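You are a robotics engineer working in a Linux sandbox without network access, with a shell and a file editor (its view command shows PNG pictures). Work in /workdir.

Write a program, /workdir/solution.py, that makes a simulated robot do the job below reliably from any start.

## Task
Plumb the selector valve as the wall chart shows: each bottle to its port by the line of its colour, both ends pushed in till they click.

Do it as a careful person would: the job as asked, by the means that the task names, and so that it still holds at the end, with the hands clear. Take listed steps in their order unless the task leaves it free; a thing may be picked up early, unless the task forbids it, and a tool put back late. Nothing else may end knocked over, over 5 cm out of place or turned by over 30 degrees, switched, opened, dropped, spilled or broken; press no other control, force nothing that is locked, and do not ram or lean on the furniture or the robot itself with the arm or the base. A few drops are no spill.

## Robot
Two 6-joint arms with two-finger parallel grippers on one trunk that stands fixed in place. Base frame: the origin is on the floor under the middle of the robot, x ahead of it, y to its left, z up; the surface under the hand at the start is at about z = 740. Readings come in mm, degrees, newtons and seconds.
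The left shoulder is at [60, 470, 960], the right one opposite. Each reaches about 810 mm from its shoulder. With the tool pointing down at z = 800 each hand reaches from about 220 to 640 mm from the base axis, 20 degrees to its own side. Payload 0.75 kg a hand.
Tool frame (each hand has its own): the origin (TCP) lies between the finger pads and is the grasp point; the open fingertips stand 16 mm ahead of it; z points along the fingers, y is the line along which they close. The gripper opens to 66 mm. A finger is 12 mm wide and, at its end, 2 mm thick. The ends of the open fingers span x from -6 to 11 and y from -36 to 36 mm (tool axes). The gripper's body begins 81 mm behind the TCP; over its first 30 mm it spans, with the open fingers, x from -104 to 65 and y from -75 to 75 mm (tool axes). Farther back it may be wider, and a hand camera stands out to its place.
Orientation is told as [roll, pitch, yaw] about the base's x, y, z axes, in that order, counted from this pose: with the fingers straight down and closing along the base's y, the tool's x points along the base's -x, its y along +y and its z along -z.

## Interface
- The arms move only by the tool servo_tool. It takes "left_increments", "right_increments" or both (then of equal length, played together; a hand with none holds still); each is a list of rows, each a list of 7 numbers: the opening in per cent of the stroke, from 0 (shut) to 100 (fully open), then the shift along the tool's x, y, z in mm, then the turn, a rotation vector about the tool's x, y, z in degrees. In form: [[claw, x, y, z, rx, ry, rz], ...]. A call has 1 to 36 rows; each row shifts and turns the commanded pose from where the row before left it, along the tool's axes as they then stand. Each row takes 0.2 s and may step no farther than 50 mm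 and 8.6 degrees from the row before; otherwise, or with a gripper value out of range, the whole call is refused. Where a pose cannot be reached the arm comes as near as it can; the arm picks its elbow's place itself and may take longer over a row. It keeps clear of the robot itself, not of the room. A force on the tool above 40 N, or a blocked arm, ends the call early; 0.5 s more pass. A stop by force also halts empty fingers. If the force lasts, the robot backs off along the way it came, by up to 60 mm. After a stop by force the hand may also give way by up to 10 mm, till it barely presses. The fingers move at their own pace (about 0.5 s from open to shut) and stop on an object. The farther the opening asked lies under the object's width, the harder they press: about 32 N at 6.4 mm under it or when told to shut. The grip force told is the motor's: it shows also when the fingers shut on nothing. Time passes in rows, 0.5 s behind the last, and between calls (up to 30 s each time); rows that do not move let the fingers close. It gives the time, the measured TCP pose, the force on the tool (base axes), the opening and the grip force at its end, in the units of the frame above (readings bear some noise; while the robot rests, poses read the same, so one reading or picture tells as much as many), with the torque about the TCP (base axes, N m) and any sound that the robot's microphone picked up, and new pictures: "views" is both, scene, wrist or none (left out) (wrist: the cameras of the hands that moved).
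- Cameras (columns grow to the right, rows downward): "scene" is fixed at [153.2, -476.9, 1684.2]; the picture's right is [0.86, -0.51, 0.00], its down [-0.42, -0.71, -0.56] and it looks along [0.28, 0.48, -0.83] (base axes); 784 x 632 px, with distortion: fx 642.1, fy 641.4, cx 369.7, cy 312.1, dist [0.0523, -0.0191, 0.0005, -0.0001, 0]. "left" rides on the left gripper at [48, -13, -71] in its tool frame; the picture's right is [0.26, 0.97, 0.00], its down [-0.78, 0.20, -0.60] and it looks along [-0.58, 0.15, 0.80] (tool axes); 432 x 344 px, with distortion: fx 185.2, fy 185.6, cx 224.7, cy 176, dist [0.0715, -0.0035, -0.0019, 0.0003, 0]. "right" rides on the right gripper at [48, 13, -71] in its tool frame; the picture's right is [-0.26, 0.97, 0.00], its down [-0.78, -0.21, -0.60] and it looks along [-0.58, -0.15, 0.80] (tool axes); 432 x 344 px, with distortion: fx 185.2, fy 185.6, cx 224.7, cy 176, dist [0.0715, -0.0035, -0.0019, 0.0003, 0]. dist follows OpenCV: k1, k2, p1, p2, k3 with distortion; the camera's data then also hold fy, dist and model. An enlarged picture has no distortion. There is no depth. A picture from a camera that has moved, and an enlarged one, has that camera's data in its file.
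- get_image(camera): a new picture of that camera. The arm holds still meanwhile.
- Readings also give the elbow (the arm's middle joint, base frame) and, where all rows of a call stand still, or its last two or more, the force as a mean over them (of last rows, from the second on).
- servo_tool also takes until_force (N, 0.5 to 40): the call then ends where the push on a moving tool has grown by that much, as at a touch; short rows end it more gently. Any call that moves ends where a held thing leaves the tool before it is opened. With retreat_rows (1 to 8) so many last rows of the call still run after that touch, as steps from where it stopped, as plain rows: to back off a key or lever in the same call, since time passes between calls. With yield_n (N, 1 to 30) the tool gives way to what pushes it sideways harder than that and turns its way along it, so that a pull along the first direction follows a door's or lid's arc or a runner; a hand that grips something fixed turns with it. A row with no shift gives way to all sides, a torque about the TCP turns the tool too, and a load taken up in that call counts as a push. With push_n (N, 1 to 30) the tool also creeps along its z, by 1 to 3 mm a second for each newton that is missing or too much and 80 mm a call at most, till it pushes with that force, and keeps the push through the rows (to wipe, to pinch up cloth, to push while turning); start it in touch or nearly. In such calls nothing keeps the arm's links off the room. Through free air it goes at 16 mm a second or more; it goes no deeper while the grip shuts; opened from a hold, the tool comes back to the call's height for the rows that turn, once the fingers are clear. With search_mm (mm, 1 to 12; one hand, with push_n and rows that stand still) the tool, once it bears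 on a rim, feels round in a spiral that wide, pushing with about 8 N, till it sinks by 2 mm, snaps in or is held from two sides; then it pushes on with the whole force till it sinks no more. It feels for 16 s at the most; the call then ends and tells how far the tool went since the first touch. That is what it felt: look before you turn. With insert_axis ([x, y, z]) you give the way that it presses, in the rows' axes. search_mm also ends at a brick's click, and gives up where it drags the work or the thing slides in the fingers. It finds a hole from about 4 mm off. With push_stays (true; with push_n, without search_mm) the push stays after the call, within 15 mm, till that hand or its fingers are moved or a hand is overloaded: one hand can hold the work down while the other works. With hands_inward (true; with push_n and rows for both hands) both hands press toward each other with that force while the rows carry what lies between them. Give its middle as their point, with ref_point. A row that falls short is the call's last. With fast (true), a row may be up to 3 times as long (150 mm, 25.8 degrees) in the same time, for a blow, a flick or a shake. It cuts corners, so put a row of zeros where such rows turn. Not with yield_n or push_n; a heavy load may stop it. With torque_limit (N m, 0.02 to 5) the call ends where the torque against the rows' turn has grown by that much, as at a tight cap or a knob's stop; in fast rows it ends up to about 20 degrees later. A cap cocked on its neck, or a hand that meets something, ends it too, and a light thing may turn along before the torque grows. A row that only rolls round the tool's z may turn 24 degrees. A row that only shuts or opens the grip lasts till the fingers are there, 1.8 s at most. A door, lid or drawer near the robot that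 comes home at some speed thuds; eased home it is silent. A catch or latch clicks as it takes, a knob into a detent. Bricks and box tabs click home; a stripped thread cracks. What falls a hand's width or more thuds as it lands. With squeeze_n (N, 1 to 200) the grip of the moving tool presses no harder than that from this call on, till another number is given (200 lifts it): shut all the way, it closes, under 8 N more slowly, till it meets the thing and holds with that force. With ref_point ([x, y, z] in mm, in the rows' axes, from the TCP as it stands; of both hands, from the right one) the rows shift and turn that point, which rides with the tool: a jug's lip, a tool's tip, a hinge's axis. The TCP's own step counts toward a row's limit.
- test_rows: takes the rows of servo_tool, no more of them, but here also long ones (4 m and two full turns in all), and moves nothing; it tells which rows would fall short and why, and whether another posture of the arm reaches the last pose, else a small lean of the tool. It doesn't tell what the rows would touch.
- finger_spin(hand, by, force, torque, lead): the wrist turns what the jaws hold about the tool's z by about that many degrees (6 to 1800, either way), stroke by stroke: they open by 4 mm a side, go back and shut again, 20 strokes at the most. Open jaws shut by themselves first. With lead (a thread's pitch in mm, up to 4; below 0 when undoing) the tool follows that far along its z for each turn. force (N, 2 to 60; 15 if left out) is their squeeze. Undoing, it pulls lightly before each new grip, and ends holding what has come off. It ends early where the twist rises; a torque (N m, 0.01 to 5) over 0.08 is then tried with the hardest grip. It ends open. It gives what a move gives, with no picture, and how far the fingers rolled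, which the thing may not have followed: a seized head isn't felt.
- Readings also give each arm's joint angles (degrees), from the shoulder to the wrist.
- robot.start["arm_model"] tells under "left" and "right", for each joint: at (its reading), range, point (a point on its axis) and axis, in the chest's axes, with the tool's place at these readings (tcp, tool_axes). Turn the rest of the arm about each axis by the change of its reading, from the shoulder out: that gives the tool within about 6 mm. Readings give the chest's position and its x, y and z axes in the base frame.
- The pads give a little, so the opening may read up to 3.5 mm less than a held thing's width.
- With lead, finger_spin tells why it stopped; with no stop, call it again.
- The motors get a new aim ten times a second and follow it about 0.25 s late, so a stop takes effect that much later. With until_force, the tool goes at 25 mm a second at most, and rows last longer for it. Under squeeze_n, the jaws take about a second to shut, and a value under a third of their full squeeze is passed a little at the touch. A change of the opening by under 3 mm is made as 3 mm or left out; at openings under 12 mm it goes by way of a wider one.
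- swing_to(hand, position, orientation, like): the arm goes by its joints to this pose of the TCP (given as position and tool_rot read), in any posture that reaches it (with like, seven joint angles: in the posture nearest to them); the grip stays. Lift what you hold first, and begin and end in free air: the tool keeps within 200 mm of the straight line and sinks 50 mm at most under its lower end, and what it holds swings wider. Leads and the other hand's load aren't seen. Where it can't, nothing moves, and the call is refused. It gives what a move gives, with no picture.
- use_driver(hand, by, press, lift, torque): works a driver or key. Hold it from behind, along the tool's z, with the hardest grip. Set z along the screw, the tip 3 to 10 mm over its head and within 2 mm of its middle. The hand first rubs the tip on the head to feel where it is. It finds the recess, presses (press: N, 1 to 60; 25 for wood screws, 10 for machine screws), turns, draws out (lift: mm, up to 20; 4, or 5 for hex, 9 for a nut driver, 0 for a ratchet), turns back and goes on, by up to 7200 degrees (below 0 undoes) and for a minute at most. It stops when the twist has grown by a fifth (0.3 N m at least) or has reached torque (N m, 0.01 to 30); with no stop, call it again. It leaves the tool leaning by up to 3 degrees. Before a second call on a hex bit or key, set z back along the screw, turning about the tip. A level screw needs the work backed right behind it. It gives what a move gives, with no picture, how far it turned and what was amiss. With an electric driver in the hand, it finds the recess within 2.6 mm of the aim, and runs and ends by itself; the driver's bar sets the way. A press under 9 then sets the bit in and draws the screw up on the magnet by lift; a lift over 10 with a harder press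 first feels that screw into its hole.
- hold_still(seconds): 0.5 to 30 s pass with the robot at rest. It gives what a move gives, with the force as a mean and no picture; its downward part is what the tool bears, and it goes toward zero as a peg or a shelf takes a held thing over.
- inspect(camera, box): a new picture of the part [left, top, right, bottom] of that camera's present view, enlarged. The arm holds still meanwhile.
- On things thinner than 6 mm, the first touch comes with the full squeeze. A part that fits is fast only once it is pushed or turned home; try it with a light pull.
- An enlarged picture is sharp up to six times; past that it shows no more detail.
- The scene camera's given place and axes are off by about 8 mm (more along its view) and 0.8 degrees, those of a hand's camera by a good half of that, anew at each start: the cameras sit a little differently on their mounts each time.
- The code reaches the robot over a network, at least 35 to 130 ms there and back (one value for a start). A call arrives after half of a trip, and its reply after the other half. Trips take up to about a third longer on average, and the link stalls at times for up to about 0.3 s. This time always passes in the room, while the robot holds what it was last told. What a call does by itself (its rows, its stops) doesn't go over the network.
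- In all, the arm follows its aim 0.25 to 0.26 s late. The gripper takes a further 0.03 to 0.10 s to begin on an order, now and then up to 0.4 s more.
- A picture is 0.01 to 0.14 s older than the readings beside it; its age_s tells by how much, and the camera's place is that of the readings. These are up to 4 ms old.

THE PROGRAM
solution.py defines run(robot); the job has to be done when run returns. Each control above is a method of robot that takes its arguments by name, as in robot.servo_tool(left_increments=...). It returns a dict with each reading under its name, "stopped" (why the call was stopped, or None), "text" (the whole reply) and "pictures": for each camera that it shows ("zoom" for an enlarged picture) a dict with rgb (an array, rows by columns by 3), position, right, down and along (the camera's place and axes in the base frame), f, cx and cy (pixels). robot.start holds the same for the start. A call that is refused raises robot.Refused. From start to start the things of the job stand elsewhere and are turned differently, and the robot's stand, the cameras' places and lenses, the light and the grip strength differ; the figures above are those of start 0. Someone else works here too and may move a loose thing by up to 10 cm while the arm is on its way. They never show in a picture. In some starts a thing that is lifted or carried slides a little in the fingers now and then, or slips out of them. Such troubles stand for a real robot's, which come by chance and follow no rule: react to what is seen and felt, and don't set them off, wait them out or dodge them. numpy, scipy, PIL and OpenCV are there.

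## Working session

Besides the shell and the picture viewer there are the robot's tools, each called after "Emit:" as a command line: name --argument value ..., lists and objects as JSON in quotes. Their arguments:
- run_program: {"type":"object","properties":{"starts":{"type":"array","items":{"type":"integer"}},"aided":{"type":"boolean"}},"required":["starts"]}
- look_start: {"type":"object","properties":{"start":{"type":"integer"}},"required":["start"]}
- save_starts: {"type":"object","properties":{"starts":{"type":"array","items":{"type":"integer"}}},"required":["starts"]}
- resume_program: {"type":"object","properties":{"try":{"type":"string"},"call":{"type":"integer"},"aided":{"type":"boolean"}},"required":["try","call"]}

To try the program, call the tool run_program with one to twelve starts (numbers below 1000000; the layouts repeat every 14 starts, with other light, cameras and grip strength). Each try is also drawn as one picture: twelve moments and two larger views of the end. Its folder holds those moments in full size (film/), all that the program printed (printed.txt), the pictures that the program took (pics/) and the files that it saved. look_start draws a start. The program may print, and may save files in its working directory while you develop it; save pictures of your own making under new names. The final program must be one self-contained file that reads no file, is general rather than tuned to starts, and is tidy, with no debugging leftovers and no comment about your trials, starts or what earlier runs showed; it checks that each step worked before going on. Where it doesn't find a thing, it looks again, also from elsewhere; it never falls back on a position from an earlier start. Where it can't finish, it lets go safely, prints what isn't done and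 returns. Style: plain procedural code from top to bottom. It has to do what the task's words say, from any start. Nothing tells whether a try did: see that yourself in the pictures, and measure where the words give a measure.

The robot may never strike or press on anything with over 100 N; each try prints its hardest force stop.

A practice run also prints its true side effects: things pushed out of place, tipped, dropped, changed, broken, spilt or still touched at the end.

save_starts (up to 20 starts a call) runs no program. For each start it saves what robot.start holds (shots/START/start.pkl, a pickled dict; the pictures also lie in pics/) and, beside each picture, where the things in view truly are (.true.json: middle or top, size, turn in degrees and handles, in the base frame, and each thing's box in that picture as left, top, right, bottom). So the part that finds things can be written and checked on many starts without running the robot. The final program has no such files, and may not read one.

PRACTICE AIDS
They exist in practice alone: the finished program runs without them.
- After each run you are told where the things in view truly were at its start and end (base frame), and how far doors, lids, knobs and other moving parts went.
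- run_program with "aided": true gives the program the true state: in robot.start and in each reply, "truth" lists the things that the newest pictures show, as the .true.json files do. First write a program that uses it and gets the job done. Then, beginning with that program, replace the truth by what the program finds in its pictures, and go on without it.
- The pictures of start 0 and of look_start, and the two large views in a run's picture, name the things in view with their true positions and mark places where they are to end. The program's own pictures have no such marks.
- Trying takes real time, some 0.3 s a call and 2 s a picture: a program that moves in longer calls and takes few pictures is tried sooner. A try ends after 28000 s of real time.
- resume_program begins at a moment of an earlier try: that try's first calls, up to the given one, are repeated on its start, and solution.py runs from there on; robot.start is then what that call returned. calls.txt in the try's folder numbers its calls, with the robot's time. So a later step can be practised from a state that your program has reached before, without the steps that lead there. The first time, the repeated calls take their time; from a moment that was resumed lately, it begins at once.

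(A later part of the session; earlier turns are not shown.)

```bash
cd /workdir && cat src/d_move.py src/e_survey.py
```

```text
# ---------------------------------------------------------------- moving

def steps_needed(start, end, step):
    return int(np.ceil(max(np.linalg.norm(end[0] - start[0]) / step,
                           np.linalg.norm(turn_vector(end[1] @ start[1].T)) / min(5.5, step / 2), 1)))


def between(start, end, count):
    """Evenly spaced poses that lead straight from one pose to another."""
    rotation = turn_vector(end[1] @ start[1].T)
    return [(start[0] + (end[0] - start[0]) * share, turn(rotation * share) @ start[1])
            for share in np.arange(1, count + 1) / count]


def call(cell, control, **arguments):
    """Use one of the robot's moving controls, and note what it reads and hears."""
    try:
        reply = getattr(cell.robot, control)(**arguments)
    except cell.robot.Refused as refusal:
        raise Trouble(f"a move was refused: {refusal}")
    for arm in cell.arms.values():
        take_reading(arm, reply)
    cell.heard += str(reply.get("heard") or "")
    if reply.get("heard"): note("   HEARD", reply["heard"])
    return reply


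def drive(cell, commands, fast=False):
    """Send commanded poses for one or both hands as rows; gives why they were not all reached, or None."""
    reach = 3 if fast else 1
    for first in range(0, max(map(len, commands.values())), 36):
        rows = {}
        for hand, poses in commands.items():
            arm = cell.arms[hand]
            rows[hand + "_increments"] = []
            for pose in poses[first:first + 36]:
                shift, axes = chain(inverse(arm.aim), pose)
                step = np.r_[shift, turn_vector(axes)]
                step /= max(np.linalg.norm(step[:3]) / (49 * reach), np.linalg.norm(step[3:]) / (8.5 * reach), 1.0)
                rows[hand + "_increments"].append([arm.claw, *step.tolist()])
                arm.aim = chain(arm.aim, (step[:3], turn(step[3:])))
        reply = call(cell, "servo_tool", **rows, fast=fast)
        if reply["stopped"] or "out of reach" in reply["text"]:
            note("   SHORT", brief(reply["text"]))
            for arm in (cell.arms[hand] for hand in commands):
                arm.aim = forward(arm, arm.angles + play_at(arm, arm.angles).mean(0))[0]
            return reply["stopped"] or "out of reach"
    return None


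def lag_of(arm):
    """How far each joint trails its command."""
    commanded = solve(arm, arm.aim, arm.angles)
    return np.zeros(6) if commanded is None else commanded - arm.angles


def play_at(arm, angles):
    """How far the joints trail when turning down and up; the shoulder trails the more the farther it is lowered."""
    return arm.play - np.outer([0.022, 0.0], [0, angles[1], 0, 0, 0, 0])


def commands_for(arm, poses):
    """Commands that lead the tool through these poses although each joint trails, and the joints' last steps."""
    angles, commands = arm.angles, []
    lag = np.clip(lag_of(arm), *(play_at(arm, angles) + [[-0.6], [0.6]]))
    for pose in poses:
        wanted = solve(arm, pose, angles + arm.errors[:6])
        if wanted is None:
            raise Trouble(f"the {arm.hand} hand cannot reach {np.round(pose[0])}")
        change, angles = wanted - arm.errors[:6] - angles, wanted - arm.errors[:6]
        down, up = play_at(arm, angles)
        needed = np.where(change > 0, np.maximum(lag, up), np.minimum(lag, down))
        lag = lag + np.clip(np.abs(change) * len(poses) / [0.08, 0.12, 0.12, 0.25, 0.25, 0.4], 0, 1) ** 2 * (needed - lag)
        commands.append(forward(arm, angles + lag)[0])
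    return commands, change


def move(cell, goals, step=25.0):
    """Move one or both hands straight to their goals, and learn from it how far the joints trail."""
    arms = [cell.arms[hand] for hand in goals]
    count = max(steps_needed(tool_pose(arm), goals[arm.hand], step) for arm in arms)
    plans = {arm.hand: commands_for(arm, between(tool_pose(arm), goals[arm.hand], count)) for arm in arms}
    hindrance = drive(cell, {hand: commands + 2 * commands[-1:] for hand, (commands, _) in plans.items()})
    if hindrance:
        raise Trouble(f"a move ended early: {hindrance}")
    for arm in arms:
        if miss(tool_pose(arm), goals[arm.hand])[0] > 12: note("   BEHIND", miss(tool_pose(arm), goals[arm.hand]))
        if miss(tool_pose(arm), goals[arm.hand])[0] > 22:
            raise Trouble(f"something holds the {arm.hand} hand back")
        change, surplus = plans[arm.hand][1], lag_of(arm) - play_at(arm, arm.angles)
        learnt = arm.play + 0.25 * surplus * [change < -0.15, change > 0.15]
        arm.play = np.clip(learnt, PLAY - 0.6, PLAY + 0.6)


def swing_to(cell, hand, pose):
    """Go to a pose by the joints, after which the arm's command is known exactly."""
    arm = cell.arms[hand]
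    angles = usual_angles(arm, pose)
    angles = angles + play_at(arm, angles).mean(0)
    aim = forward(arm, angles)[0]
    orientation = Rotation.from_matrix(aim[1] @ TOOL_DOWN).as_euler("xyz", degrees=True)
    call(cell, "swing_to", hand=hand, position=aim[0].tolist(), orientation=orientation.tolist(), like=np.insert(angles, 2, 0.0).tolist())
    arm.aim = aim


def miss(pose, goal):
    """How far a pose is from a goal, in mm and in degrees."""
    return np.linalg.norm(goal[0] - pose[0]), np.linalg.norm(turn_vector(goal[1] @ pose[1].T))


def settle(cell, hand, goal, within, step=15.0):
    """Bring a hand to a pose, correcting by its readings."""
    for _ in range(6):
        distance, angle = miss(tool_pose(cell.arms[hand]), goal)
        if distance < within and angle < 0.5 + 0.5 * within:
            return
        move(cell, {hand: goal}, step)


def pressing(arm, pose, force):
    """The command for a pose close by, with each joint wound up by its share of a force on the work."""
    wanted = solve(arm, pose, arm.angles + arm.errors[:6])
    if wanted is None:
        raise Trouble(f"the {arm.hand} hand cannot reach {np.round(pose[0])}")
    wind_up = np.degrees(force @ forward(arm, wanted)[1][:3]) / 1000 / STIFFNESS
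    wanted = wanted - arm.errors[:6]
    down, up = play_at(arm, wanted)
    way = np.clip((wanted - arm.angles) / [0.04, 0.04, 0.06, 0.1, 0.1, 0.2], -1, 1)
    return forward(arm, wanted + (up + down) / 2 + way * (up - down) / 2 + wind_up)[0]


def press(cell, hand, pose, force):
    arm = cell.arms[hand]
    command = pressing(arm, pose, force)
    return drive(cell, {hand: between(arm.aim, command, max(2, steps_needed(arm.aim, command, 15))) + [command]})


def set_claw(cell, hand, claw):
    arm = cell.arms[hand]
    arm.claw = claw
    drive(cell, {hand: [arm.aim] * 4})


def box_distance(points, low, high):
    """How far the nearest of these points is from a box; below zero inside it."""
    beyond = np.maximum(np.subtract(low, points), np.subtract(points, high))
    return (np.linalg.norm(np.maximum(beyond, 0), axis=1) + np.minimum(beyond.max(1), 0)).min()


def clearance(cell, points):
    """How far the nearest of these points is from the station and the valve."""
    return min((box_distance(placed(inverse(face), points), *box) for hand, face in cell.faces.items()
                for box in FACES[FACE_OF[hand]]["boxes"]), default=np.inf)


def room(cell, pose):
    """How far a gripper is from the station, the valve and the robot's own stand."""
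    return min(clearance(cell, placed(pose, HULL)), box_distance(placed(pose, BULK), *STAND))


def usual_angles(arm, pose):
    """What the joints read at a pose in the arm's usual posture, or None."""
    angles = solve(arm, pose, [45, 35, 80, 0, 60, 45 + SIDE[arm.hand] * heading(-pose[1][:, 0])])
    return None if angles is None else angles - arm.errors[:6]


def freedom(arm, pose):
    """How many degrees the joints keep from their limits and from awkward postures; below zero out of reach."""
    angles = usual_angles(arm, pose)
    if angles is None:
        return -90.0
    return min((angles - arm.limits[:, 0]).min(), (arm.limits[:, 1] - angles).min(), angles[2] - 15, 2 * (angles[4] - 10), angles[5] + 55)


def ease(cell, hand, pose):
    """The lesser of a pose's room in mm and its joints' freedom in degrees."""
    return min(room(cell, pose), freedom(cell.arms[hand], pose))


def route(cell, hand, goal, detour):
    """The stops of a hand's way to a goal with this detour, or None where that way is not clear."""
    start = tool_pose(cell.arms[hand])
    needed = min(20.0, room(cell, start) - 3, room(cell, goal) - 3)
    stops = [(start[0] + detour, start[1]), (goal[0] + detour, goal[1]), goal] if any(detour) else [goal]
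    poses = [pose for a, b in zip([start] + stops, stops) for pose in between(a, b, steps_needed(a, b, 20))]
    return stops if all(room(cell, pose) > needed and freedom(cell.arms[hand], pose) > 0 for pose in poses) else None


def travel(cell, goals, step=25.0):
    """Move one or both hands to their goals, round whatever is in the way."""
    for detour in ((0, 0, 0), (0, 0, 40), (-30, 0, 15), (30, 0, 30), (-60, 0, 30), (0, 0, 90), (-100, 0, 50)):
        routes = [route(cell, hand, goal, detour) for hand, goal in goals.items()]
        if all(routes):
            if any(detour): note("   detour", detour)
            for stops in zip(*routes):
                move(cell, dict(zip(goals, stops)), step)
            return
    raise Trouble(f"there is no clear way for the {' and '.join(goals)} hand")


# ---------------------------------------------------------------- looking

def snap(cell, camera):
    return make_view(cell, camera, cell.robot.get_image(camera=camera)["pictures"][camera])


def zoom(cell, camera, points, margin=8.0):
    """An enlarged view of these points, with so many mm round them."""
    whole = SimpleNamespace(**vars(cell.lenses[camera]))
    if camera in HANDS:
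        arm = cell.arms[camera]
        whole.pose = eye_pose(arm, arm.angles, arm.errors)
    pixels = project(whole, points)
    size = np.array(whole.image.shape[1::-1], float)
    pad = margin * pixels_per_mm(whole, np.mean(points, axis=0))
    low, high = np.clip(pixels.min(0) - pad, 0, size), np.clip(pixels.max(0) + pad, 0, size)
    half = size / 2 * np.clip(((high - low) / size).max(), 1 / 6, 1)
    middle = np.clip((low + high) / 2, half, size - half)
    box = [int(round(value)) for value in (*(middle - half), *(middle + half))]
    return make_view(cell, camera, cell.robot.inspect(camera=camera, box=box)["pictures"]["zoom"])


def new_cell(robot):
    """All that is known of the robot and its work."""
    pictures = robot.start["pictures"]
    cell = SimpleNamespace(robot=robot, arms={hand: new_arm(robot.start, hand) for hand in HANDS},
                           white={camera: white_point(picture) for camera, picture in pictures.items()},
                           faces={}, names={"right": [1, 2, 3, 4, 5]}, ports={}, seated=set(), tried=set(), heard="")
    cell.lenses = {camera: make_view(cell, camera, picture) for camera, picture in pictures.items()}
    return cell

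# ---------------------------------------------------------------- getting to know the workplace

def rest_pose(hand):
    return np.array([280.0, 260.0 * SIDE[hand], 940.0]), tool_axes(45.0 * SIDE[hand], 0.0)


def find_fingertips(cell, hand):
    """Learn where a hand's camera truly sits from the fingertips that it sees against the table."""
    arm = cell.arms[hand]
    for x, y, yaw in ((300, 150, 0), (330, 220, 30), (270, 120, -20), (340, 260, 0), (360, 130, 20)):
        move(cell, {hand: (np.array([x, y * SIDE[hand], 960.0]), tool_axes(yaw * SIDE[hand], 0.0))})
        corners = placed(tool_pose(arm), [TIP - [0, arm.gap / 2, 0], TIP + [0, arm.gap / 2, 0]])
        shift = fingertip_shift(zoom(cell, hand, corners, 18), arm.gap)
        if shift is not None:
            arm.camera_shift = arm.camera_shift + shift
            return
    raise Trouble(f"the {hand} hand's camera does not show its fingertips")


def read_chart(cell):
    """The valve port that the wall chart gives for each colour."""
    for camera, y in (("scene", 0), ("right", 100), ("left", 100), ("right", 220), ("left", 220)):
        if camera in HANDS:
            move(cell, {camera: (np.array([360.0, y * SIDE[camera], 1030.0]), tool_axes(0.0, 45.0))})
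        badges = chart_badges(snap(cell, camera))
        if badges:
            spots = np.array([spot for _, spot in badges.values()])
            closer = chart_badges(zoom(cell, camera, np.r_[spots, spots + [0, 250, 0]], 90))
            badges = {colour: max((found[colour] for found in (badges, closer) if colour in found), key=lambda badge: badge[0].max())
                      for colour in {*badges, *closer}}
        if camera in HANDS:
            move(cell, {camera: rest_pose(camera)})
        ports = chart_ports(badges)
        if ports:
            return ports
    raise Trouble("the wall chart cannot be read")


def face_view(cell, hand, face, margin):
    half = FACES[FACE_OF[hand]]["width"] / 2
    return zoom(cell, hand, placed(face, list(product((-half, half), (-8, 42), [0]))), margin)


def sight_face(cell, hand, names, guess):
    """Look closely at a hand's face; gives its pose and the sighting, or None."""
    view = face_view(cell, hand, guess, 22)
    fit = fit_face(view, FACE_OF[hand], names, guess, FACE_UNKNOWN)
    view.image = None
    return fit and (fit[0], (view, *fit[1:]))


def search_face(cell, hand):
    """Find the station or the valve from afar, and the order of its marks."""
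    kind = FACE_OF[hand]
    for x, y, z, yaw in ((340, 150, 950, 0), (340, 220, 930, 0), (330, 80, 930, 0), (290, 150, 960, 15), (370, 150, 960, -15)):
        travel(cell, {hand: (np.array([x, y * SIDE[hand], z], float), tool_axes(yaw * SIDE[hand], 35.0))})
        ahead = [[x_ahead, y_ahead * SIDE[hand], TABLE + 50] for x_ahead in (430, 570) for y_ahead in (y - 150, y + 150)]
        for look in (lambda: snap(cell, hand), lambda: zoom(cell, hand, np.array(ahead, float))):
            for names, guess in face_guesses(look(), kind, cell.names.get(hand))[:3]:
                found = sight_face(cell, hand, names, guess)
                if found:
                    cell.names[hand] = names
                    return found
    raise Trouble(f"the {kind} is not to be seen")


def survey(cell, hand):
    """Look at a hand's face from several sides, to learn both its pose and the errors of that arm."""
    arm = cell.arms[hand]
    for _ in range(3):
        face, sighting = search_face(cell, hand)
        arm.sightings = [sighting]
        cell.faces[hand], misfit = calibrate(arm, face)
        for right, up, out, yaw, tilt, lean in ((0, 70, 130, 0, 20, 10), (-90, 75, 85, -10, 28, 0), (-80, 120, 75, 10, 32, 25),
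                                                (90, 120, 120, -10, 18, 0), (90, 75, 85, 10, 28, 25), (0, 90, 70, 0, 35, -5)):
            face = cell.faces[hand]
            pose = placed(face, [right, up, out]), tool_axes(heading(-face[1][:, 2]) + yaw, tilt, -lean * SIDE[hand])
            if ease(cell, hand, pose) < 12:
                continue
            travel(cell, {hand: pose})
            found = sight_face(cell, hand, cell.names[hand], face)
            if found:
                arm.sightings.append(found[1])
                cell.faces[hand], misfit = calibrate(arm, face)
        if len(arm.sightings) >= 4 and misfit < 1.6:
            return
    raise Trouble(f"the views of the {FACE_OF[hand]} do not agree")


def keep_face(cell, hand, face):
    """Note where on the table a face has been moved to."""
    cell.faces[hand] = np.r_[face[0][:2], cell.faces[hand][0][2]], face_axes(heading(-face[1][:, 2]))


def check_face(cell, hand):
    """A hand's face as it is seen from where the hand is, or None.  It may have been moved, so that pose is kept."""
    kind, names, known = FACE_OF[hand], cell.names[hand], cell.faces[hand]
    view = face_view(cell, hand, known, 12)
    near, far = (fit_face(view, kind, names, known, spread) for spread in (FACE_KNOWN, FACE_MOVED))
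    note("   face", hand, [fit and (len(fit[1]), chain(inverse(known), fit[0])[0], round(float(turn_vector(fit[0][1] @ known[1].T)[2]), 1)) for fit in (near, far)])
    if not near and not far:
        for _, guess in face_guesses(snap(cell, hand), kind, names)[:3]:
            guess = np.r_[guess[0][:2], known[0][2]], guess[1]
            far = far or fit_face(face_view(cell, hand, guess, 22), kind, names, guess, FACE_MOVED)
    fit = far if far and (not near or len(far[1]) > len(near[1])) else near
    if not fit:
        return None
    if miss(fit[0], known)[0] > 4: note("   FACE MOVED", fit[0][0])
    if len(fit[1]) > 3:
        keep_face(cell, hand, fit[0])
    return fit[0][0], face_axes(heading(-fit[0][1][:, 2]))


def view_face(cell, hand):
    """Take an empty hand to one place after another from which it sees its whole face; yields the face as seen."""
    cell.arms[hand].claw = 100.0
    seen = False
    for right, up, out, tilt in ((0, 125, 70, 25), (-50, 135, 80, 25), (50, 135, 80, 25), (0, 110, 130, 25)):
        face = cell.faces[hand]
        poses = [(placed(face, [right, up, out]), tool_axes(heading(-face[1][:, 2]), tilt, -lean * SIDE[hand])) for lean in (0, 12, 25)]
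        pose = max(poses, key=lambda pose: min(ease(cell, hand, pose), 25.0))
        if ease(cell, hand, pose) > 12:
            travel(cell, {hand: pose})
            face = check_face(cell, hand)
            if face:
                seen = True
                yield face
    if not seen:
        keep_face(cell, hand, search_face(cell, hand)[0])
        yield check_face(cell, hand) or cell.faces[hand]
```

```bash
cd /workdir && cat src/f_find.py src/g_grip.py src/c_wall.py
```

```text
# ---------------------------------------------------------------- finding plugs

LYING_SPREAD = np.array([8, 4, 4, 2, 3, 3, 7.0])
HELD_SPREAD = np.array([2, 2.5, 0.7, 2.5, 2, 12, 1.5])
STANDING_SPREAD = np.array([1.0, 3.5, 0.7, 0.7, 15, 2, 2])
GOOD_FIT = 1.5
FAIR_FIT = 1.3                          # enough where the fingers or a socket tell that the plug is there
SCANS = ((300, 160, 950, 60, -30), (260, 260, 950, 0, -30), (340, 260, 950, 90, -30), (260, 180, 920, -30, -15),
         (340, 20, 960, 60, -30), (420, 140, 960, 90, -30), (300, 80, 920, 0, -15))       # x, y outwards, z, heading outwards, tilt


def other(hand):
    return HANDS[1 - HANDS.index(hand)]


def socket_index(cell, hand, colour):
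    return cell.names[hand].index(colour if hand == "left" else cell.ports[colour])


def socket_of(cell, hand, colour, face=None):
    """The frame of the socket for this hand's end of a line."""
    return chain(face or cell.faces[hand], (socket_place(FACE_OF[hand], socket_index(cell, hand, colour)), np.eye(3)))


def plug_at(socket, lean, place):
    """The pose of a plug that points square at a socket, with its pin's end at a place in the socket's frame."""
    return placed(socket, np.add(place, [0, 0, PIN_END])), turn([0, 0, heading(-socket[1][:, 2])]) @ turn([lean, 0, 0])


def lying_level(cell, hand):
    return cell.faces[hand][0][2] - SOCKET_HEIGHT + PLUG_RADIUS - 2


def scan_pose(hand, scan):
    x, y, z, yaw, tilt = scan
    return np.array([x, y * SIDE[hand], z], float), tool_axes(yaw * SIDE[hand], tilt)


def refit(cell, hand, colour, plug, spread):
    """Look closely at a plug whose pose is roughly known; gives its pose and how well that fits."""
    return best_fit(zoom(cell, hand, placed(plug, PLUG_BOX), 2 + 1.5 * spread[1]), colour, [plug, plug], spread)


def lying_guesses(cell, hand, view, colour):
    """Where plugs of a colour seem to lie in full view on the open table close by, this hand's end first."""
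    guesses = [guess for guess in plug_guesses(view, colour, lying_level(cell, hand))
               if in_view(view, placed(guess, [[-36, 0, 0], [36, 0, 0]])) and np.linalg.norm(guess[0] - view.pose[0]) < 480
               and clearance(cell, np.linspace(view.pose[0], guess[0], 30)) > 0]
    return sorted(guesses[:3], key=lambda guess: -SIDE[hand] * guess[0][1])


def other_lines(view, colour, level):
    """Points of the table that lines of the other colours cover."""
    covered = np.max([tint(view.image, name) for name in HUES if name != colour], axis=0)[::2, ::2] > 0.6
    directions = rays(view, np.r_[[view.centre], 2 * np.argwhere(covered)[:, ::-1]])[1:]
    return view.pose[0] + directions * (level - view.pose[0][2]) / np.minimum(directions[:, 2:], -0.1)


def far_to_near(cell):
    """The colours in the order in which no line has to be carried over a loose one."""
    ahead = {colour: [] for colour in HUES}
    for hand in HANDS:
        missing = set(HUES)
        for scan in SCANS[:3]:
            if missing:
                travel(cell, {hand: scan_pose(hand, scan)})
                view = snap(cell, hand)
            for colour in sorted(missing):
                for place, _ in lying_guesses(cell, hand, view, colour)[:1]:
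                    if SIDE[hand] * place[1] > 0:
                        ahead[colour].append(place[0])
                        missing.remove(colour)
        travel(cell, {hand: rest_pose(hand)})
    note("ahead", {c: np.round(a) for c, a in ahead.items()})
    return sorted(HUES, key=lambda colour: -np.mean(ahead[colour] or [0.0]))


def find_lying(cell, hand, colour):
    """The pose of a loose plug on the table that is this hand's to take."""
    arm, partner = cell.arms[hand], cell.arms[other(hand)]
    both_loose = partner.held is None and (partner.hand, colour) not in cell.seated
    arm.claw = 100.0
    for pose in (scan_pose(hand, scan) for scan in SCANS):
        if ease(cell, hand, pose) < 15 or np.linalg.norm(pose[0] - tool_pose(partner)[0]) < 260:
            continue
        travel(cell, {hand: pose})
        view = snap(cell, hand)
        for guess in lying_guesses(cell, hand, view, colour):
            if both_loose and SIDE[hand] * guess[0][1] < -40 or np.linalg.norm(guess[0] - tool_pose(partner)[0]) < 60:
                continue
            both_ways = [guess, guess, (guess[0], turn([0, 0, 180]) @ guess[1])]
            closer = zoom(cell, hand, placed(guess, PLUG_BOX), 11)
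            plug, quality = best_fit(closer, colour, both_ways, LYING_SPREAD * [2, 1.5, 1.5, 2, 1, 1, 2])
            note("   seen", hand, colour, plug[0], round(heading(plug[1][:, 0])), round(quality, 2), round(lying_level(cell, hand), 1))
            if quality > GOOD_FIT and abs(plug[0][2] - lying_level(cell, hand)) < 18:
                arm.clutter = other_lines(view, colour, plug[0][2])
                return plug
    raise Trouble(f"the {hand} hand finds no loose {colour} plug")


def standing_plug(cell, hand, colour, socket):
    """The pose of a plug of this colour that is seen in a socket, and how far it stands out from home; or None."""
    plug, quality = refit(cell, hand, colour, plug_at(socket, 0.0, (0, 0, HOME + 1)), STANDING_SPREAD)
    pin = placed(chain(inverse(socket), plug), [PIN_END, 0, 0])
    note("   standing", hand, colour, pin - [0, 0, HOME], round(quality, 2))
    return (plug, pin[2] - HOME) if quality > FAIR_FIT and np.hypot(*pin[:2]) < 5 else None


def find_standing(cell, hand, colour):
    """The pose of a plug of this colour in any socket of a hand's face, or None."""
    for face in view_face(cell, hand):
        view = snap(cell, hand)
        colouring = tint(view.image, colour)
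        for index in range(5):
            socket = chain(face, (socket_place(FACE_OF[hand], index), np.eye(3)))
            body = placed(socket, np.linspace((0, 0, 10), (0, 0, 30), 8))
            found = sample(colouring, project(view, [body])).mean() > 0.5 and standing_plug(cell, hand, colour, socket)
            if found:
                return found[0]
    return None


def check_seats(cell, hand, colours):
    """Look which of these plugs stand home in their sockets, and keep account of them."""
    doubtful = set(colours)
    for face in view_face(cell, hand):
        for colour in sorted(doubtful):
            found = standing_plug(cell, hand, colour, socket_of(cell, hand, colour, face))
            if found and found[1] < 0.9:
                doubtful.remove(colour)
                cell.seated.add((hand, colour))
        if not doubtful:
            return
    cell.seated -= {(hand, colour) for colour in doubtful}
    print(f"not seen home in the {FACE_OF[hand]}:", ", ".join(sorted(doubtful)))

# ---------------------------------------------------------------- taking and laying down

def plainest_first(tilts, leans, skews):
    return sorted(product(tilts, leans, skews), key=lambda style: 0.5 * style[0] + abs(style[1]) + 0.7 * min(abs(style[2]), 30))


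# Ways to take a plug, as (tilt, lean, skew): those fit for pushing it in, and those that only serve to shift it.
WORKING_GRIPS = plainest_first((30, 38, 46), (0, -10, 10), (0, -10, 10))
SOCKET_GRIPS = plainest_first((30, 38), (0, -15, 15, -30, 30, -45, 45), (0,))
SHIFTING_GRIPS = plainest_first((5, 25, 45), (0, -12, 12, -24, 24, -32, 32), (0, -18, 18, 180))


def grip_pose(plug, style, up=0.0):
    """Where the tool takes a level plug, or waits so many mm above that."""
    tilt, lean, skew = style
    yaw = heading(plug[1][:, 0]) + skew
    axes, sideways = tool_axes(yaw, tilt, lean), np.sin(np.radians(lean))
    tip = [-6.0 - 0.4 * max(up - 12, 0), -up * sideways, up - 5.5 + 10 * abs(sideways)]
    return plug[0] + turn([0, 0, yaw]) @ tip - axes @ TIP, axes


def grip_ease(cell, hand, plug, style):
    return min(ease(cell, hand, grip_pose(plug, style, up)) for up in (0, 55))


def grip_style(cell, hand, plug, styles, least):
    """The plainest of these ways to take a plug that leaves the arm enough room, or None."""
    style = max(styles, key=lambda style: min(grip_ease(cell, hand, plug, style), 10.0))
    note("   style", style, round(grip_ease(cell, hand, plug, style), 1))
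    return style if grip_ease(cell, hand, plug, style) > least else None


def gripping(arm):
    return arm.claw == 0 and 10.0 < arm.gap < 14.8


def take(cell, hand, colour, plug, style):
    """Come down on a plug, looking again at each stage, and shut the fingers on it."""
    arm = cell.arms[hand]
    arm.claw = 50.0
    travel(cell, {hand: grip_pose(plug, style, 55)})
    for up, claw, within in ((12, 50.0, 2.5), (0, 34.0, 1.3), (0, 34.0, 2.0)):
        plug, quality = refit(cell, hand, colour, plug, LYING_SPREAD * (0.5 if arm.claw < 50 else 1.0))
        note("   plug", up, plug[0], turn_vector(turn([0, 0, -heading(plug[1][:, 0])]) @ plug[1]), round(quality, 2))
        if quality < FAIR_FIT:
            raise Trouble(f"the {colour} plug is not where it was")
        arm.claw = claw
        settle(cell, hand, grip_pose(plug, style, up), within)
    if abs(style[1]) > 20:              # the lower finger rises as it closes, so the hand follows it down
        set_claw(cell, hand, 25.0)
        press(cell, hand, grip_pose(plug, style, -3), -3 * UP)
    note("   miss", chain(inverse(grip_pose(plug, style)), tool_pose(arm))[0])
    place, axes = chain(inverse(tool_pose(arm)), plug)
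    set_claw(cell, hand, 0.0)
    note("   gap", arm.gap, place)
    if not gripping(arm):
        raise Trouble(f"the {hand} hand did not get the {colour} plug")
    along, across = unit(axes[:, 0] * [1, 0, 1]), np.array([0.0, -np.sign(axes[0, 0]), 0.0])
    arm.held = place * [1, 0, 1], np.array([along, across, np.cross(along, across)]).T


def check_hold(cell, hand, colour):
    """See how the plug sits in the fingers now."""
    arm = cell.arms[hand]
    for spread in (HELD_SPREAD, 2 * HELD_SPREAD, 3 * HELD_SPREAD):
        if not gripping(arm):
            break
        plug, quality = refit(cell, hand, colour, chain(tool_pose(arm), arm.held), spread)
        note("   held", hand, chain(inverse(tool_pose(arm)), plug)[0], turn_vector(chain(inverse(tool_pose(arm)), plug)[1]), round(quality, 2), arm.gap)
        if quality > (GOOD_FIT if spread is HELD_SPREAD else FAIR_FIT):
            arm.held = chain(inverse(tool_pose(arm)), plug)
            return
    raise Trouble(f"the {hand} hand has lost hold of the {colour} plug")


def draw_back(cell, hands, back, up):
    """Move the held plugs back along their line, so that it stays slack, and up."""
    goals = {}
    for hand in hands:
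        arm = cell.arms[hand]
        position, axes = tool_pose(arm)
        goals[hand] = position + up * UP - back * (axes @ arm.held[1])[:, 0], axes
    move(cell, goals, 12 if up else 6)


def let_go(cell, hand):
    """Open the fingers a little and raise them off the plug."""
    arm = cell.arms[hand]
    arm.held = None
    set_claw(cell, hand, 34.0)
    position, axes = tool_pose(arm)
    move(cell, {hand: (position - 25 * axes[:, 2], axes)}, 10)
    homeward = unit(arm.points[1] - position) + UP
    move(cell, {hand: (position - 35 * axes[:, 2] + 22 * homeward, axes)}, 15)


def parking_pose(cell, hand, colour):
    """The tool's pose for laying the held plug down close by, clear of the other lines and easy to take again."""
    arm, partner = cell.arms[hand], cell.arms[other(hand)]
    position, axes = chain(tool_pose(arm), arm.held)
    axes = swing(axes[:, 0], axes[:, 0] * [1, 1, 0]) @ axes
    far_end = tool_pose(partner)[0] if partner.held else socket_of(cell, partner.hand, colour)[0]
    anchored = partner.held or (partner.hand, colour) in cell.seated
    outermost = SIDE[hand] * cell.faces[hand][0][1] + FACES[FACE_OF[hand]]["width"] / 2 + 10
    options = []
    for x, y, yaw in product(range(-150, 151, 25), range(-150, 151, 25), range(-90, 91, 30)):
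        place = np.array([position[0] + x, position[1] + y, lying_level(cell, hand)])
        taut = np.linalg.norm(place - far_end) > max(400.0, np.linalg.norm(position - far_end))
        if SIDE[hand] * place[1] < outermost and not (anchored and taut):
            crowded = (np.linalg.norm(arm.clutter - place, axis=1) < 25).any()
            options.append((np.linalg.norm([x, y, 1.5 * yaw]) + 70 * crowded, place, turn([0, 0, yaw]) @ axes))
    best, most = None, 0.0
    for _, place, axes in sorted(options, key=lambda option: option[0]):
        pose = chain((place + 8 * UP, axes), inverse(arm.held))
        merit = min(room(cell, grip_pose((place, axes), WORKING_GRIPS[0])), clearance(cell, [place]) - 25)
        if merit > most:
            merit = min(merit, grip_ease(cell, hand, (place, axes), WORKING_GRIPS[0]), 10 + ease(cell, hand, pose))
        if merit > most and ease(cell, hand, pose) > 3:
            best, most = pose, merit
        if most > 22:
            break
    if best is None:
        raise Trouble(f"the {hand} hand has nowhere to lay the {colour} plug")
    note("   park", chain(best, arm.held)[0], round(heading(chain(best, arm.held)[1][:, 0])), round(most))
    return best


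def lay_down(cell, hand, colour):
    position, axes = parking_pose(cell, hand, colour)
    travel(cell, {hand: (position + 25 * UP, axes)}, 15)
    move(cell, {hand: (position, axes)}, 10)
    let_go(cell, hand)


def pick_up(cell, hand, colour):
    """Get a working grip on this hand's end of a line; a plug that lies awkwardly is shifted first."""
    plug = (hand, colour) in cell.tried and find_standing(cell, hand, colour)
    if plug:
        style = grip_style(cell, hand, plug, SOCKET_GRIPS, 2)
        if not style:
            raise Trouble(f"the {hand} hand has no room to take the {colour} plug out again")
        take(cell, hand, colour, plug, style)
        draw_back(cell, [hand], 30, 0)
        return
    partner = cell.arms[other(hand)]
    for _ in range(4):
        plug = find_lying(cell, hand, colour)
        if partner.held and np.linalg.norm(plug[0] - tool_pose(partner)[0]) < 280:
            raise Trouble(f"the {colour} plugs lie too close together for both hands")
        style = grip_style(cell, hand, plug, WORKING_GRIPS, 5)
        if style:
            take(cell, hand, colour, plug, style)
            return
        style = grip_style(cell, hand, plug, SHIFTING_GRIPS, 2)
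        if not style:
            break
        take(cell, hand, colour, plug, style)
        draw_back(cell, [hand], 5, 25)
        lay_down(cell, hand, colour)
    raise Trouble(f"the {hand} hand has no room to take the {colour} plug")


def drag_line(cell, hand):
    """Pull a line some way over the table by its held end, which draws the loose end out of its corner; then slacken it."""
    position, axes = tool_pose(cell.arms[hand])
    for share in (1.0, 0.7, 0.4):
        taut, slack = ((position + share * np.array([400 - position[0], out * SIDE[hand], 0]) + (TABLE + 70 - position[2]) * UP, axes)
                       for out in (55, -15))
        if min(ease(cell, hand, taut), ease(cell, hand, slack)) > 10:
            draw_back(cell, [hand], 0, 20)
            for goal in (taut, slack):
                travel(cell, {hand: goal}, 12)
            return

# ---------------------------------------------------------------- the wall chart

def chart_badges(view):
    """The number badge at the right end of each coloured line of the chart, as colour: (digit scores, place)."""
    wall = np.array([750.0, 0.0, 0.0]), face_axes(0.0)
    image, grid = flatten(view, wall, (-750, 750), (TABLE + 60, 1500), 1.0)
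    badges = {}
    for colour in HUES:
        mask = cv2.morphologyEx(colour_mask(image, colour, 0.2, 5, 0.4), cv2.MORPH_CLOSE, np.ones((3, 9)))
        count, labels, stats, _ = cv2.connectedComponentsWithStats(mask)
        for label in np.nonzero(stats[1:, 2] > 150)[0] + 1:
            left, _, width, _, _ = stats[label]
            right, reach = left + width, int(0.13 * width)
            row = int(np.nonzero(labels[:, right - 10:right] == label)[0].mean())
            patch = image[max(row - reach, 0):row + reach, right - reach:right + 2 * reach]
            for _, middle, blob, (_, height) in mark_blobs(patch, "valve", 0.04 * width):
                if abs(middle[1] - reach) < 0.3 * height and 0.06 < height / width < 0.13:
                    scores = digit_scores(blob)
                    if colour not in badges or scores.max() > badges[colour][0].max():
                        badges[colour] = scores, placed(wall, [*grid[row, right - 1], 0.0])
    return badges


def chart_ports(badges):
    """The port of each colour, if the badges show five different numbers beyond doubt."""
    ports = {colour: int(scores.argmax()) + 1 for colour, (scores, _) in badges.items()
             if scores.max() > max(0.7, np.sort(scores)[-2] + 0.08)}
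    return ports if len(set(ports.values())) == len(HUES) else None
```

```bash
cd /workdir && cat lib.py dev.py drv.py drv_shift.py pk.py; python pk.py 041_start26 4 400 89 98 183 192
```

```text
import glob, pickle, os, time, json
for _f in sorted(glob.glob('/workdir/src/*.py')): exec(compile(open(_f).read(),_f,'exec'))
from dev import Rec, load, pics_of, rgb, logto
np.set_printoptions(suppress=True,linewidth=200,precision=2)
def cell_of(start): return new_cell(SimpleNamespace(start=start))
def draw_plug(im,view,plug,col=(255,255,255)):
    P,T,N1,N2=PLUG_EDGES; eye=(view.pose[0]-plug[0])@plug[1]
    seen=np.maximum(((eye-P)*N1).sum(1),((eye-P)*N2).sum(1))>0
    for p in project(view,placed(plug,P[seen])): cv2.circle(im,tuple(int(x) for x in np.clip(np.round(p*16),-1e6,1e6)),12,col,-1,cv2.LINE_AA,4)
    a,b=np.round(project(view,placed(plug,[[13,0,0],[23,0,0]]))).astype(int); cv2.line(im,tuple(map(int,a)),tuple(map(int,b)),(0,255,255),1)
def bgr(view): return np.clip(view.image,0,255).astype(np.uint8)[:,:,::-1].copy()
def start_of(run):
    s=load(run)[0][2]
    for i,cam,p,r in pics_of(run):
        if i==0: s['pictures'][cam]=rgb(p)
    return s
def checkpoint(cell,name,**extra):
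    d={k:v for k,v in vars(cell).items() if k!='robot'}
    st=dict(cell.robot.start)
    pickle.dump((d,st,extra,cell.robot.n),open(f'ck_{name}_{cell.robot.n}.pkl','wb'))
def restore(robot,path):
    d,st,extra,n=pickle.load(open(path,'rb')); now=robot.start; robot.start=st
    return SimpleNamespace(robot=robot,**d),extra
def brief(text):
    keep=[l for l in text.splitlines() if not l.startswith(('left_','right_','chest','time_s')) and 'joints allow' not in l]
    return ' | '.join(keep)
def truth(k):
    T={}
    for cam in ('scene','left','right'):
        for x in json.load(open(f'/workdir/shots/{k}/pics/000_{cam}.true.json'))['things']: T[(x['name'],tuple(x['centre']))]=x
    return list(T.values())
def faces_of(T):
    F={}
    for x in T:
        for kind,n in (('station','bottle station'),('valve','selector valve')):
            if x['name']==n:
                yaw=(x['yaw']+90+90)%180-90; A=face_axes(yaw); F[kind]=(np.array([*x['centre'][:2],780])+50*A[:,2],A)
    return F
_LOG={}
def note(*a):
    if 'f' not in _LOG: _LOG['f']=open('out.txt','w')
    r=_LOG.get('robot'); print(r.n if r else '',*a,file=_LOG['f'],flush=True)
def begin(robot):
    _LOG.clear(); robot=Rec(robot); _LOG['robot']=robot; return robot
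import numpy as np, cv2, os, sys, pickle, time
from scipy.spatial.transform import Rotation as Rot
R0 = np.diag([-1.0, 1.0, -1.0])
def rpy(a): return Rot.from_euler('xyz', a, degrees=True).as_matrix() @ R0
def pose(r, h): return np.array(r[h+'_position']), rpy(r[h+'_tool_rot'])
def rows_to(p0,Ra,p1,Rb,claw,step=25,ang=6):
    rv = Rot.from_matrix(Ra.T@Rb).as_rotvec(degrees=True)
    n = int(max(1,np.ceil(np.linalg.norm(p1-p0)/step),np.ceil(np.linalg.norm(rv)/ang)))
    rows=[]; R=Ra
    for i in range(n):
        rows.append([claw,*(R.T@(p1-p0)/n),*(rv/n)])
        R=R@Rot.from_rotvec(rv/n,degrees=True).as_matrix()
    return [[float(x) for x in r] for r in rows]
class Rec:
    """records every call and reply"""
    cap=950
    def __init__(s,robot):
        s._r=robot; s.start=robot.start; s.Refused=robot.Refused; s.n=0
        s.f=open('log.pkl','wb'); s._put('start',{},robot.start)
    def _put(s,name,kw,r):
        r2=dict(r); r2['pictures']={c:{k:v for k,v in p.items() if k!='rgb'} for c,p in r.get('pictures',{}).items()}
        pickle.dump((name,kw,r2),s.f); s.f.flush()
    def __getattr__(s,name):
        f=getattr(s._r,name)
        def g(**kw):
            if s.n>=s.cap: raise RuntimeError('call cap')
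            r=f(**kw); s.n+=1; s._put(name,kw,r); return r
        return g
def load(run):
    out=[]; f=open(run+'/log.pkl','rb')
    while True:
        try: out.append(pickle.load(f))
        except EOFError: return out
def getpic(run,log,i,cam=None):
    ps=log[i][2]['pictures']; cam=cam or list(ps)[0]
    p=dict(ps[cam]); p['rgb']=cv2.imread(f'{run}/pics/{i:03d}_{cam}.png')[:,:,::-1].copy(); return p
import glob
def pics_of(run):
    """all pictures of a run in order: list of (call index, camera, picture dict, reply)"""
    log=load(run); files=sorted(glob.glob(run+'/pics/*.png')); out=[]
    groups={}
    for f in files: groups.setdefault(os.path.basename(f).split('_')[0],[]).append(f)
    keys=sorted(groups,key=int); k=0
    for i,(name,kw,r) in enumerate(log):
        if 'left_position' in r: last=r
        if not r['pictures']: continue
        if k>=len(keys): break
        for cam,p in r['pictures'].items():
            p=dict(p); p['file']=f'{run}/pics/{keys[k]}_{cam}.png'
            out.append((i,cam,p,last))
        k+=1
    return out
def rgb(p):
    p['rgb']=cv2.imread(p['file'])[:,:,::-1].copy(); return p
def logto(path='out.txt'):
    f=open(path,'w')
    def L(*a): print(*a,file=f,flush=True)
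    return L
import sys; sys.path.insert(0,'/workdir')
import lib, traceback
def run(robot):
    try: lib.run(robot)
    except Exception:
        lib.note(traceback.format_exc()); raise
import sys; sys.path.insert(0,'/workdir')
import lib, traceback, numpy as np, dev
dev.Rec.cap=1200
def run(robot):
    rng=np.random.default_rng(int(abs(robot.start['left_position'][0]*10+robot.start['right_position'][1]*1000)))
    carry=lib.carry; todo={(str(c),str(rng.choice(['left','right']))) for c in lib.HUES}
    def carry2(cell,hand,colour):
        if (colour,hand) in todo:
            todo.remove((colour,hand)); a=rng.uniform(0,6.28); d=rng.uniform(30,100)*np.array([np.cos(a),np.sin(a),0])
            d[0]=min(d[0],50); f=cell.faces[hand]; yaw=rng.uniform(-15,15)
            cell.faces[hand]=f[0]+d,lib.turn([0,0,yaw])@f[1]; lib.note('SHIFT',colour,hand,d,round(yaw))
        carry(cell,hand,colour)
    lib.carry=carry2
    try: lib.run(robot)
    except Exception:
        lib.note(traceback.format_exc()); raise
# usage: pk.py RUN COLS WIDTH call...   montage of the pictures taken by those calls
import sys,subprocess,glob,os
sys.path.insert(0,'/workdir')
from dev import pics_of
run=glob.glob(f'/workdir/runs/{sys.argv[1]}*')[0]
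P={}
for i,cam,p,r in pics_of(run): P.setdefault(i,[]).append(p['file'])
files=[]
for a in sys.argv[4:]:
    lo,hi=(a.split('-')+[a])[:2] if '-' in a else (a,a)
    for i in range(int(lo),int(hi)+1):
        files+=P.get(i,[])
print([os.path.basename(f) for f in files])
if os.path.exists('/workdir/view/m.png'): os.remove('/workdir/view/m.png')
subprocess.run(['python3','/workdir/mont.py',sys.argv[2],sys.argv[3],*files])
['106_zoom.png', '117_zoom.png', '212_zoom.png', '222_zoom.png']
```

View /workdir/view/m.png

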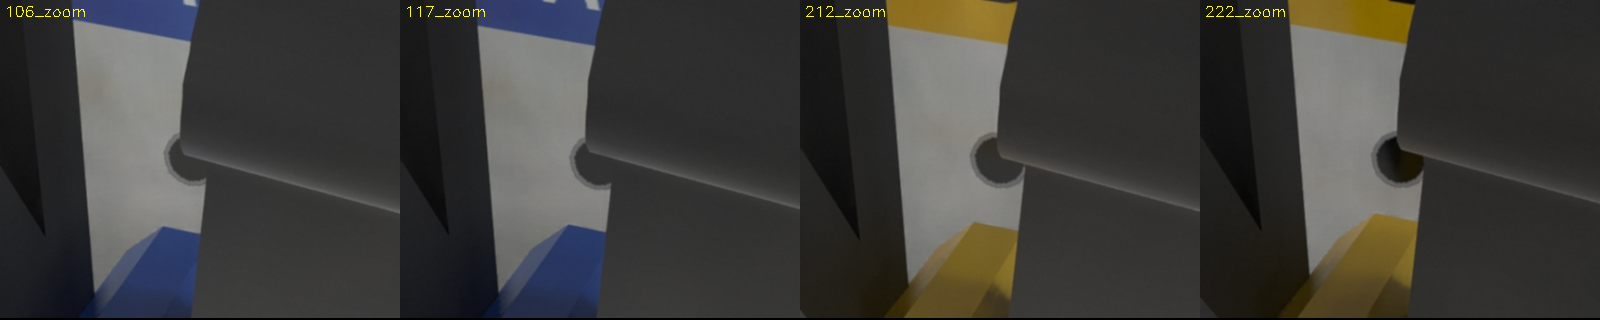

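```bash
cd /workdir && sed -n 1,110p runs/041_start26/out.txt | cut -c1-200
```

```text
4 {'yellow': 1, 'blue': 5, 'red': 2, 'green': 4, 'purple': 3}
20 left 6 [-0.   -0.1  -0.33 -1.6   1.45  0.3  -0.01 -0.54 -0.04] [536.87 228.3  784.21] 13.222612166778417
36 right 5 [ 0.   -1.54  0.74  2.74  1.41 -3.18 -0.32 -0.41 -0.26] [512.2  -63.89 792.4 ] 2.1525867198263846
47 ahead {'red': array([313., 334.]), 'yellow': array([405., 398.]), 'green': array([249., 287.]), 'blue': array([476., 422.]), 'purple': array([354., 369.])}
47 blue pick left
50    seen left blue [473.85 379.32 754.02] 84 1.68 748.7
50    style (30, -10, -10) 14.2
52    plug 12 [472.85 380.39 750.27] [-0.54  0.57  0.  ] 1.68
54    plug 0 [473.14 380.54 749.63] [-0.89  0.12  0.  ] 1.68
56    plug 0 [472.9  379.87 749.55] [-1.13  0.37  0.  ] 1.69
56    miss [-0.64 -1.12  0.05]
57    gap 12.3 [ 2.63  0.41 15.24]
57 blue pick right
60    seen right blue [426.81 -70.16 741.66] 101 0.95 756.9
67    seen right blue [419.25 -90.85 761.61] -92 1.68 756.9
67    style (30, 10, 10) 7.1
69    plug 12 [423.48 -89.35 759.99] [ 0.99  0.54 -0.  ] 1.77
71    plug 0 [423.31 -88.78 759.03] [ 1.58  0.18 -0.  ] 1.76
75    plug 0 [423.6  -88.99 758.82] [ 2.09 -0.14  0.  ] 1.76
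75    miss [ 0.81  0.09 -1.01]
76    gap 12.6 [ 1.1   0.46 16.3 ]
78    held left [ 0.53 -0.09 15.9 ] [  -1.08 -148.45   -2.96] 1.41 12.3
79    held left [ 0.47 -0.04 16.14] [  -1.06 -148.25   -0.86] 1.41 12.3
80    held right [ 1.25  0.95 16.82] [  -0.12 -150.54   -8.49] 1.77 12.6
80 blue insert left
80 SHIFT blue left [-21.25  49.83   0.  ] 6
80    lean -0.0 51
81    lean -0.0 51
82    face left [(7, array([54.17, -0.78, -3.22]), -6.3), (7, array([54.09, -0.6 , -3.01]), -6.5)]
82    FACE MOVED [536.93 228.23 783.43]
83    held left [ 0.21 -0.29 15.61] [  -0.49 -149.83    0.01] 1.39 12.3
84    held left [ 0.02 -0.58 15.27] [   0.2  -150.49   -0.09] 1.42 12.3
84    lean -0.0 27
87    held left [-0.46  0.22 16.48] [   0.38 -150.47    0.21] 1.43 12.3
88    held left [-0.31 -0.01 15.98] [   0.3  -150.41   -0.18] 1.42 12.3
89    hole []
89    lean -0.0 46
91    face left [(9, array([-0.28, -0.58,  0.26]), -0.2), (9, array([-0.28, -0.54,  0.28]), -0.2)]
92    held left [-0.38  0.1  16.23] [   0.07 -150.37   -0.95] 1.41 12.3
93    held left [-0.61  0.23 16.67] [  -0.09 -150.59   -1.31] 1.42 12.3
93    lean -0.0 28
96    held left [-0.67  0.09 16.29] [   0.26 -150.63   -0.56] 1.42 12.3
97    held left [-0.55  0.04 16.16] [   0.21 -150.41   -0.3 ] 1.41 12.3
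98    hole []
101    push 0 [-0.48 -0.84  1.53] [ 2.08 -2.7  -0.54]
102    push 2 [-0.04  0.22 -0.5 ] [-1.73  2.5   3.39]
103    push 3.5 [ 0.11  0.07 -1.7 ] [-5.87  2.7   7.45]
104    push 5 [ 0.06 -0.84 -2.76] [-5.01  6.4  12.07]
105    push 6.5 [ 0.14 -1.15 -4.04] [-1.91  3.2   9.41]
106    push 8 [-0.1  -0.82 -4.94] [-0.63 -4.7   7.45]
107    push 9.5 [-0.06 -0.83 -5.05] [ 0.81 -1.    6.56]
108    HEARD snap
108    push 11 [-0.01 -0.86 -8.49] [-2.83  0.5   8.07]
108    jab 11 [-0.01 -0.86 -8.49]
114    face left [(9, array([ 0.07, -0.73, -0.19]), -0.1), (9, array([ 0.07, -0.75, -0.2 ]), -0.1)]
115    standing left blue [ 0.07  0.84 -1.33] 1.68
117 blue insert right
117    lean 0.0 48
118    lean 0.0 48
119    face right [(9, array([ 0.82, -0.97,  0.59]), 0.1), (9, array([ 0.83, -0.99,  0.58]), 0.2)]
120    held right [ 1.68  0.16 15.48] [  -1.03 -150.83   -8.48] 1.76 12.3
120    lean 0.0 24
123    held right [ 1.59  0.28 16.5 ] [  -0.85 -150.69   -9.3 ] 1.75 12.3
124    hole [(0.95, array([-1.78, -1.49]))]
127    push 0 [0.38 0.52 1.16] [1.22 1.8  4.65]
128    push 2 [ 0.25  0.46 -0.36] [4.06 3.5  8.67]
129    push 3.5 [-0.    0.5  -0.91] [ 5.48  3.7  10.73]
130    push 5 [ 0.49  0.21 -2.46] [ 3.5   2.8  12.55]
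131    push 6.5 [-0.01 -1.3  -3.08] [ 3.68  4.9  13.06]
132    push 8 [ 0.48 -0.89 -4.03] [ 2.33 -2.9  14.3 ]
133    HEARD snap
133    push 9.5 [ 1.33  0.37 -8.56] [ 1.37 -1.1   8.36]
133    jab 9.5 [ 1.33  0.37 -8.56]
139    face right [(9, array([ 0.98, -0.27, -2.33]), 0.6), (9, array([ 0.99, -0.28, -2.35]), 0.6)]
140    standing right blue [-0.78  1.26 -0.68] 1.72
142 yellow pick left
145    seen left yellow [404.69 316.76 751.65] 89 1.69 748.7
145    style (30, 0, 0) 32.3
147    plug 12 [403.67 314.81 750.31] [-0.42  0.96  0.  ] 1.74
149    plug 0 [403.9  314.94 749.27] [-0.31  0.77  0.  ] 1.75
151    plug 0 [403.85 315.42 748.85] [-0.09 -0.08 -0.  ] 1.72
151    miss [ 0.1  -0.91  0.17]
152    gap 12.3 [ 1.06  0.73 13.57]
152 yellow pick right
155    seen right yellow [ 421.91 -169.91  687.23] 136 1.06 756.9
158    seen right yellow [ 429.22 -148.34  703.54] -90 1.23 756.9
161    seen right yellow [ 399.2  -165.17  754.42] -87 1.69 756.9
161    style (30, 0, 0) 16.2
163    plug 12 [ 402.84 -158.2   758.47] [ 2.01  0.84 -0.01] 1.74
165    plug 0 [ 402.66 -157.23  757.88] [ 1.66  0.83 -0.01] 1.77
170    plug 0 [ 402.56 -157.43  757.53] [ 1.25  0.27 -0.  ] 1.74
170    miss [-0.15 -0.57  0.13]
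171    gap 12.3 [ 1.22  0.6  13.61]
173    held left [-0.1   0.37 14.64] [  -1.03 -150.66   -0.75] 1.49 12.3
174    held left [ 0.12  0.32 14.58] [  -1.11 -150.33   -0.13] 1.5 12.3
175    held right [ 0.12  1.27 12.23] [  -0.37 -150.63    0.83] 1.73 12.3
175 yellow insert left
175 SHIFT yellow left [21.58 48.43  0.  ] -3
175    lean -0.0 52
176    lean -0.0 52
177    face left [None, (6, array([43.5 , -0.66, 29.65]), 3.0)]
177    FACE MOVED [537.07 228.72 783.55]
178    held left [ 0.05  0.68 14.89] [  -2.25 -150.48   -0.97] 1.5 12.3
178    lean -0.0 27
181    held left [ 0.35  0.27 14.17] [  -1.34 -150.34   -0.89] 1.48 12.3
182    held left [ 1.35  1.29 16.06] [  -5.94 -142.04    2.82] 1.49 12.3
183    hole []
183    lean -0.0 52
185    face left [(8, array([ 0.04, -0.45, -0.25]), -0.1), (8, array([ 0.04, -0.45, -0.25]), -0.1)]
186    held left [ 1.75  1.64 15.33] [  -5.88 -144.2     2.88] 1.45 12.3
```

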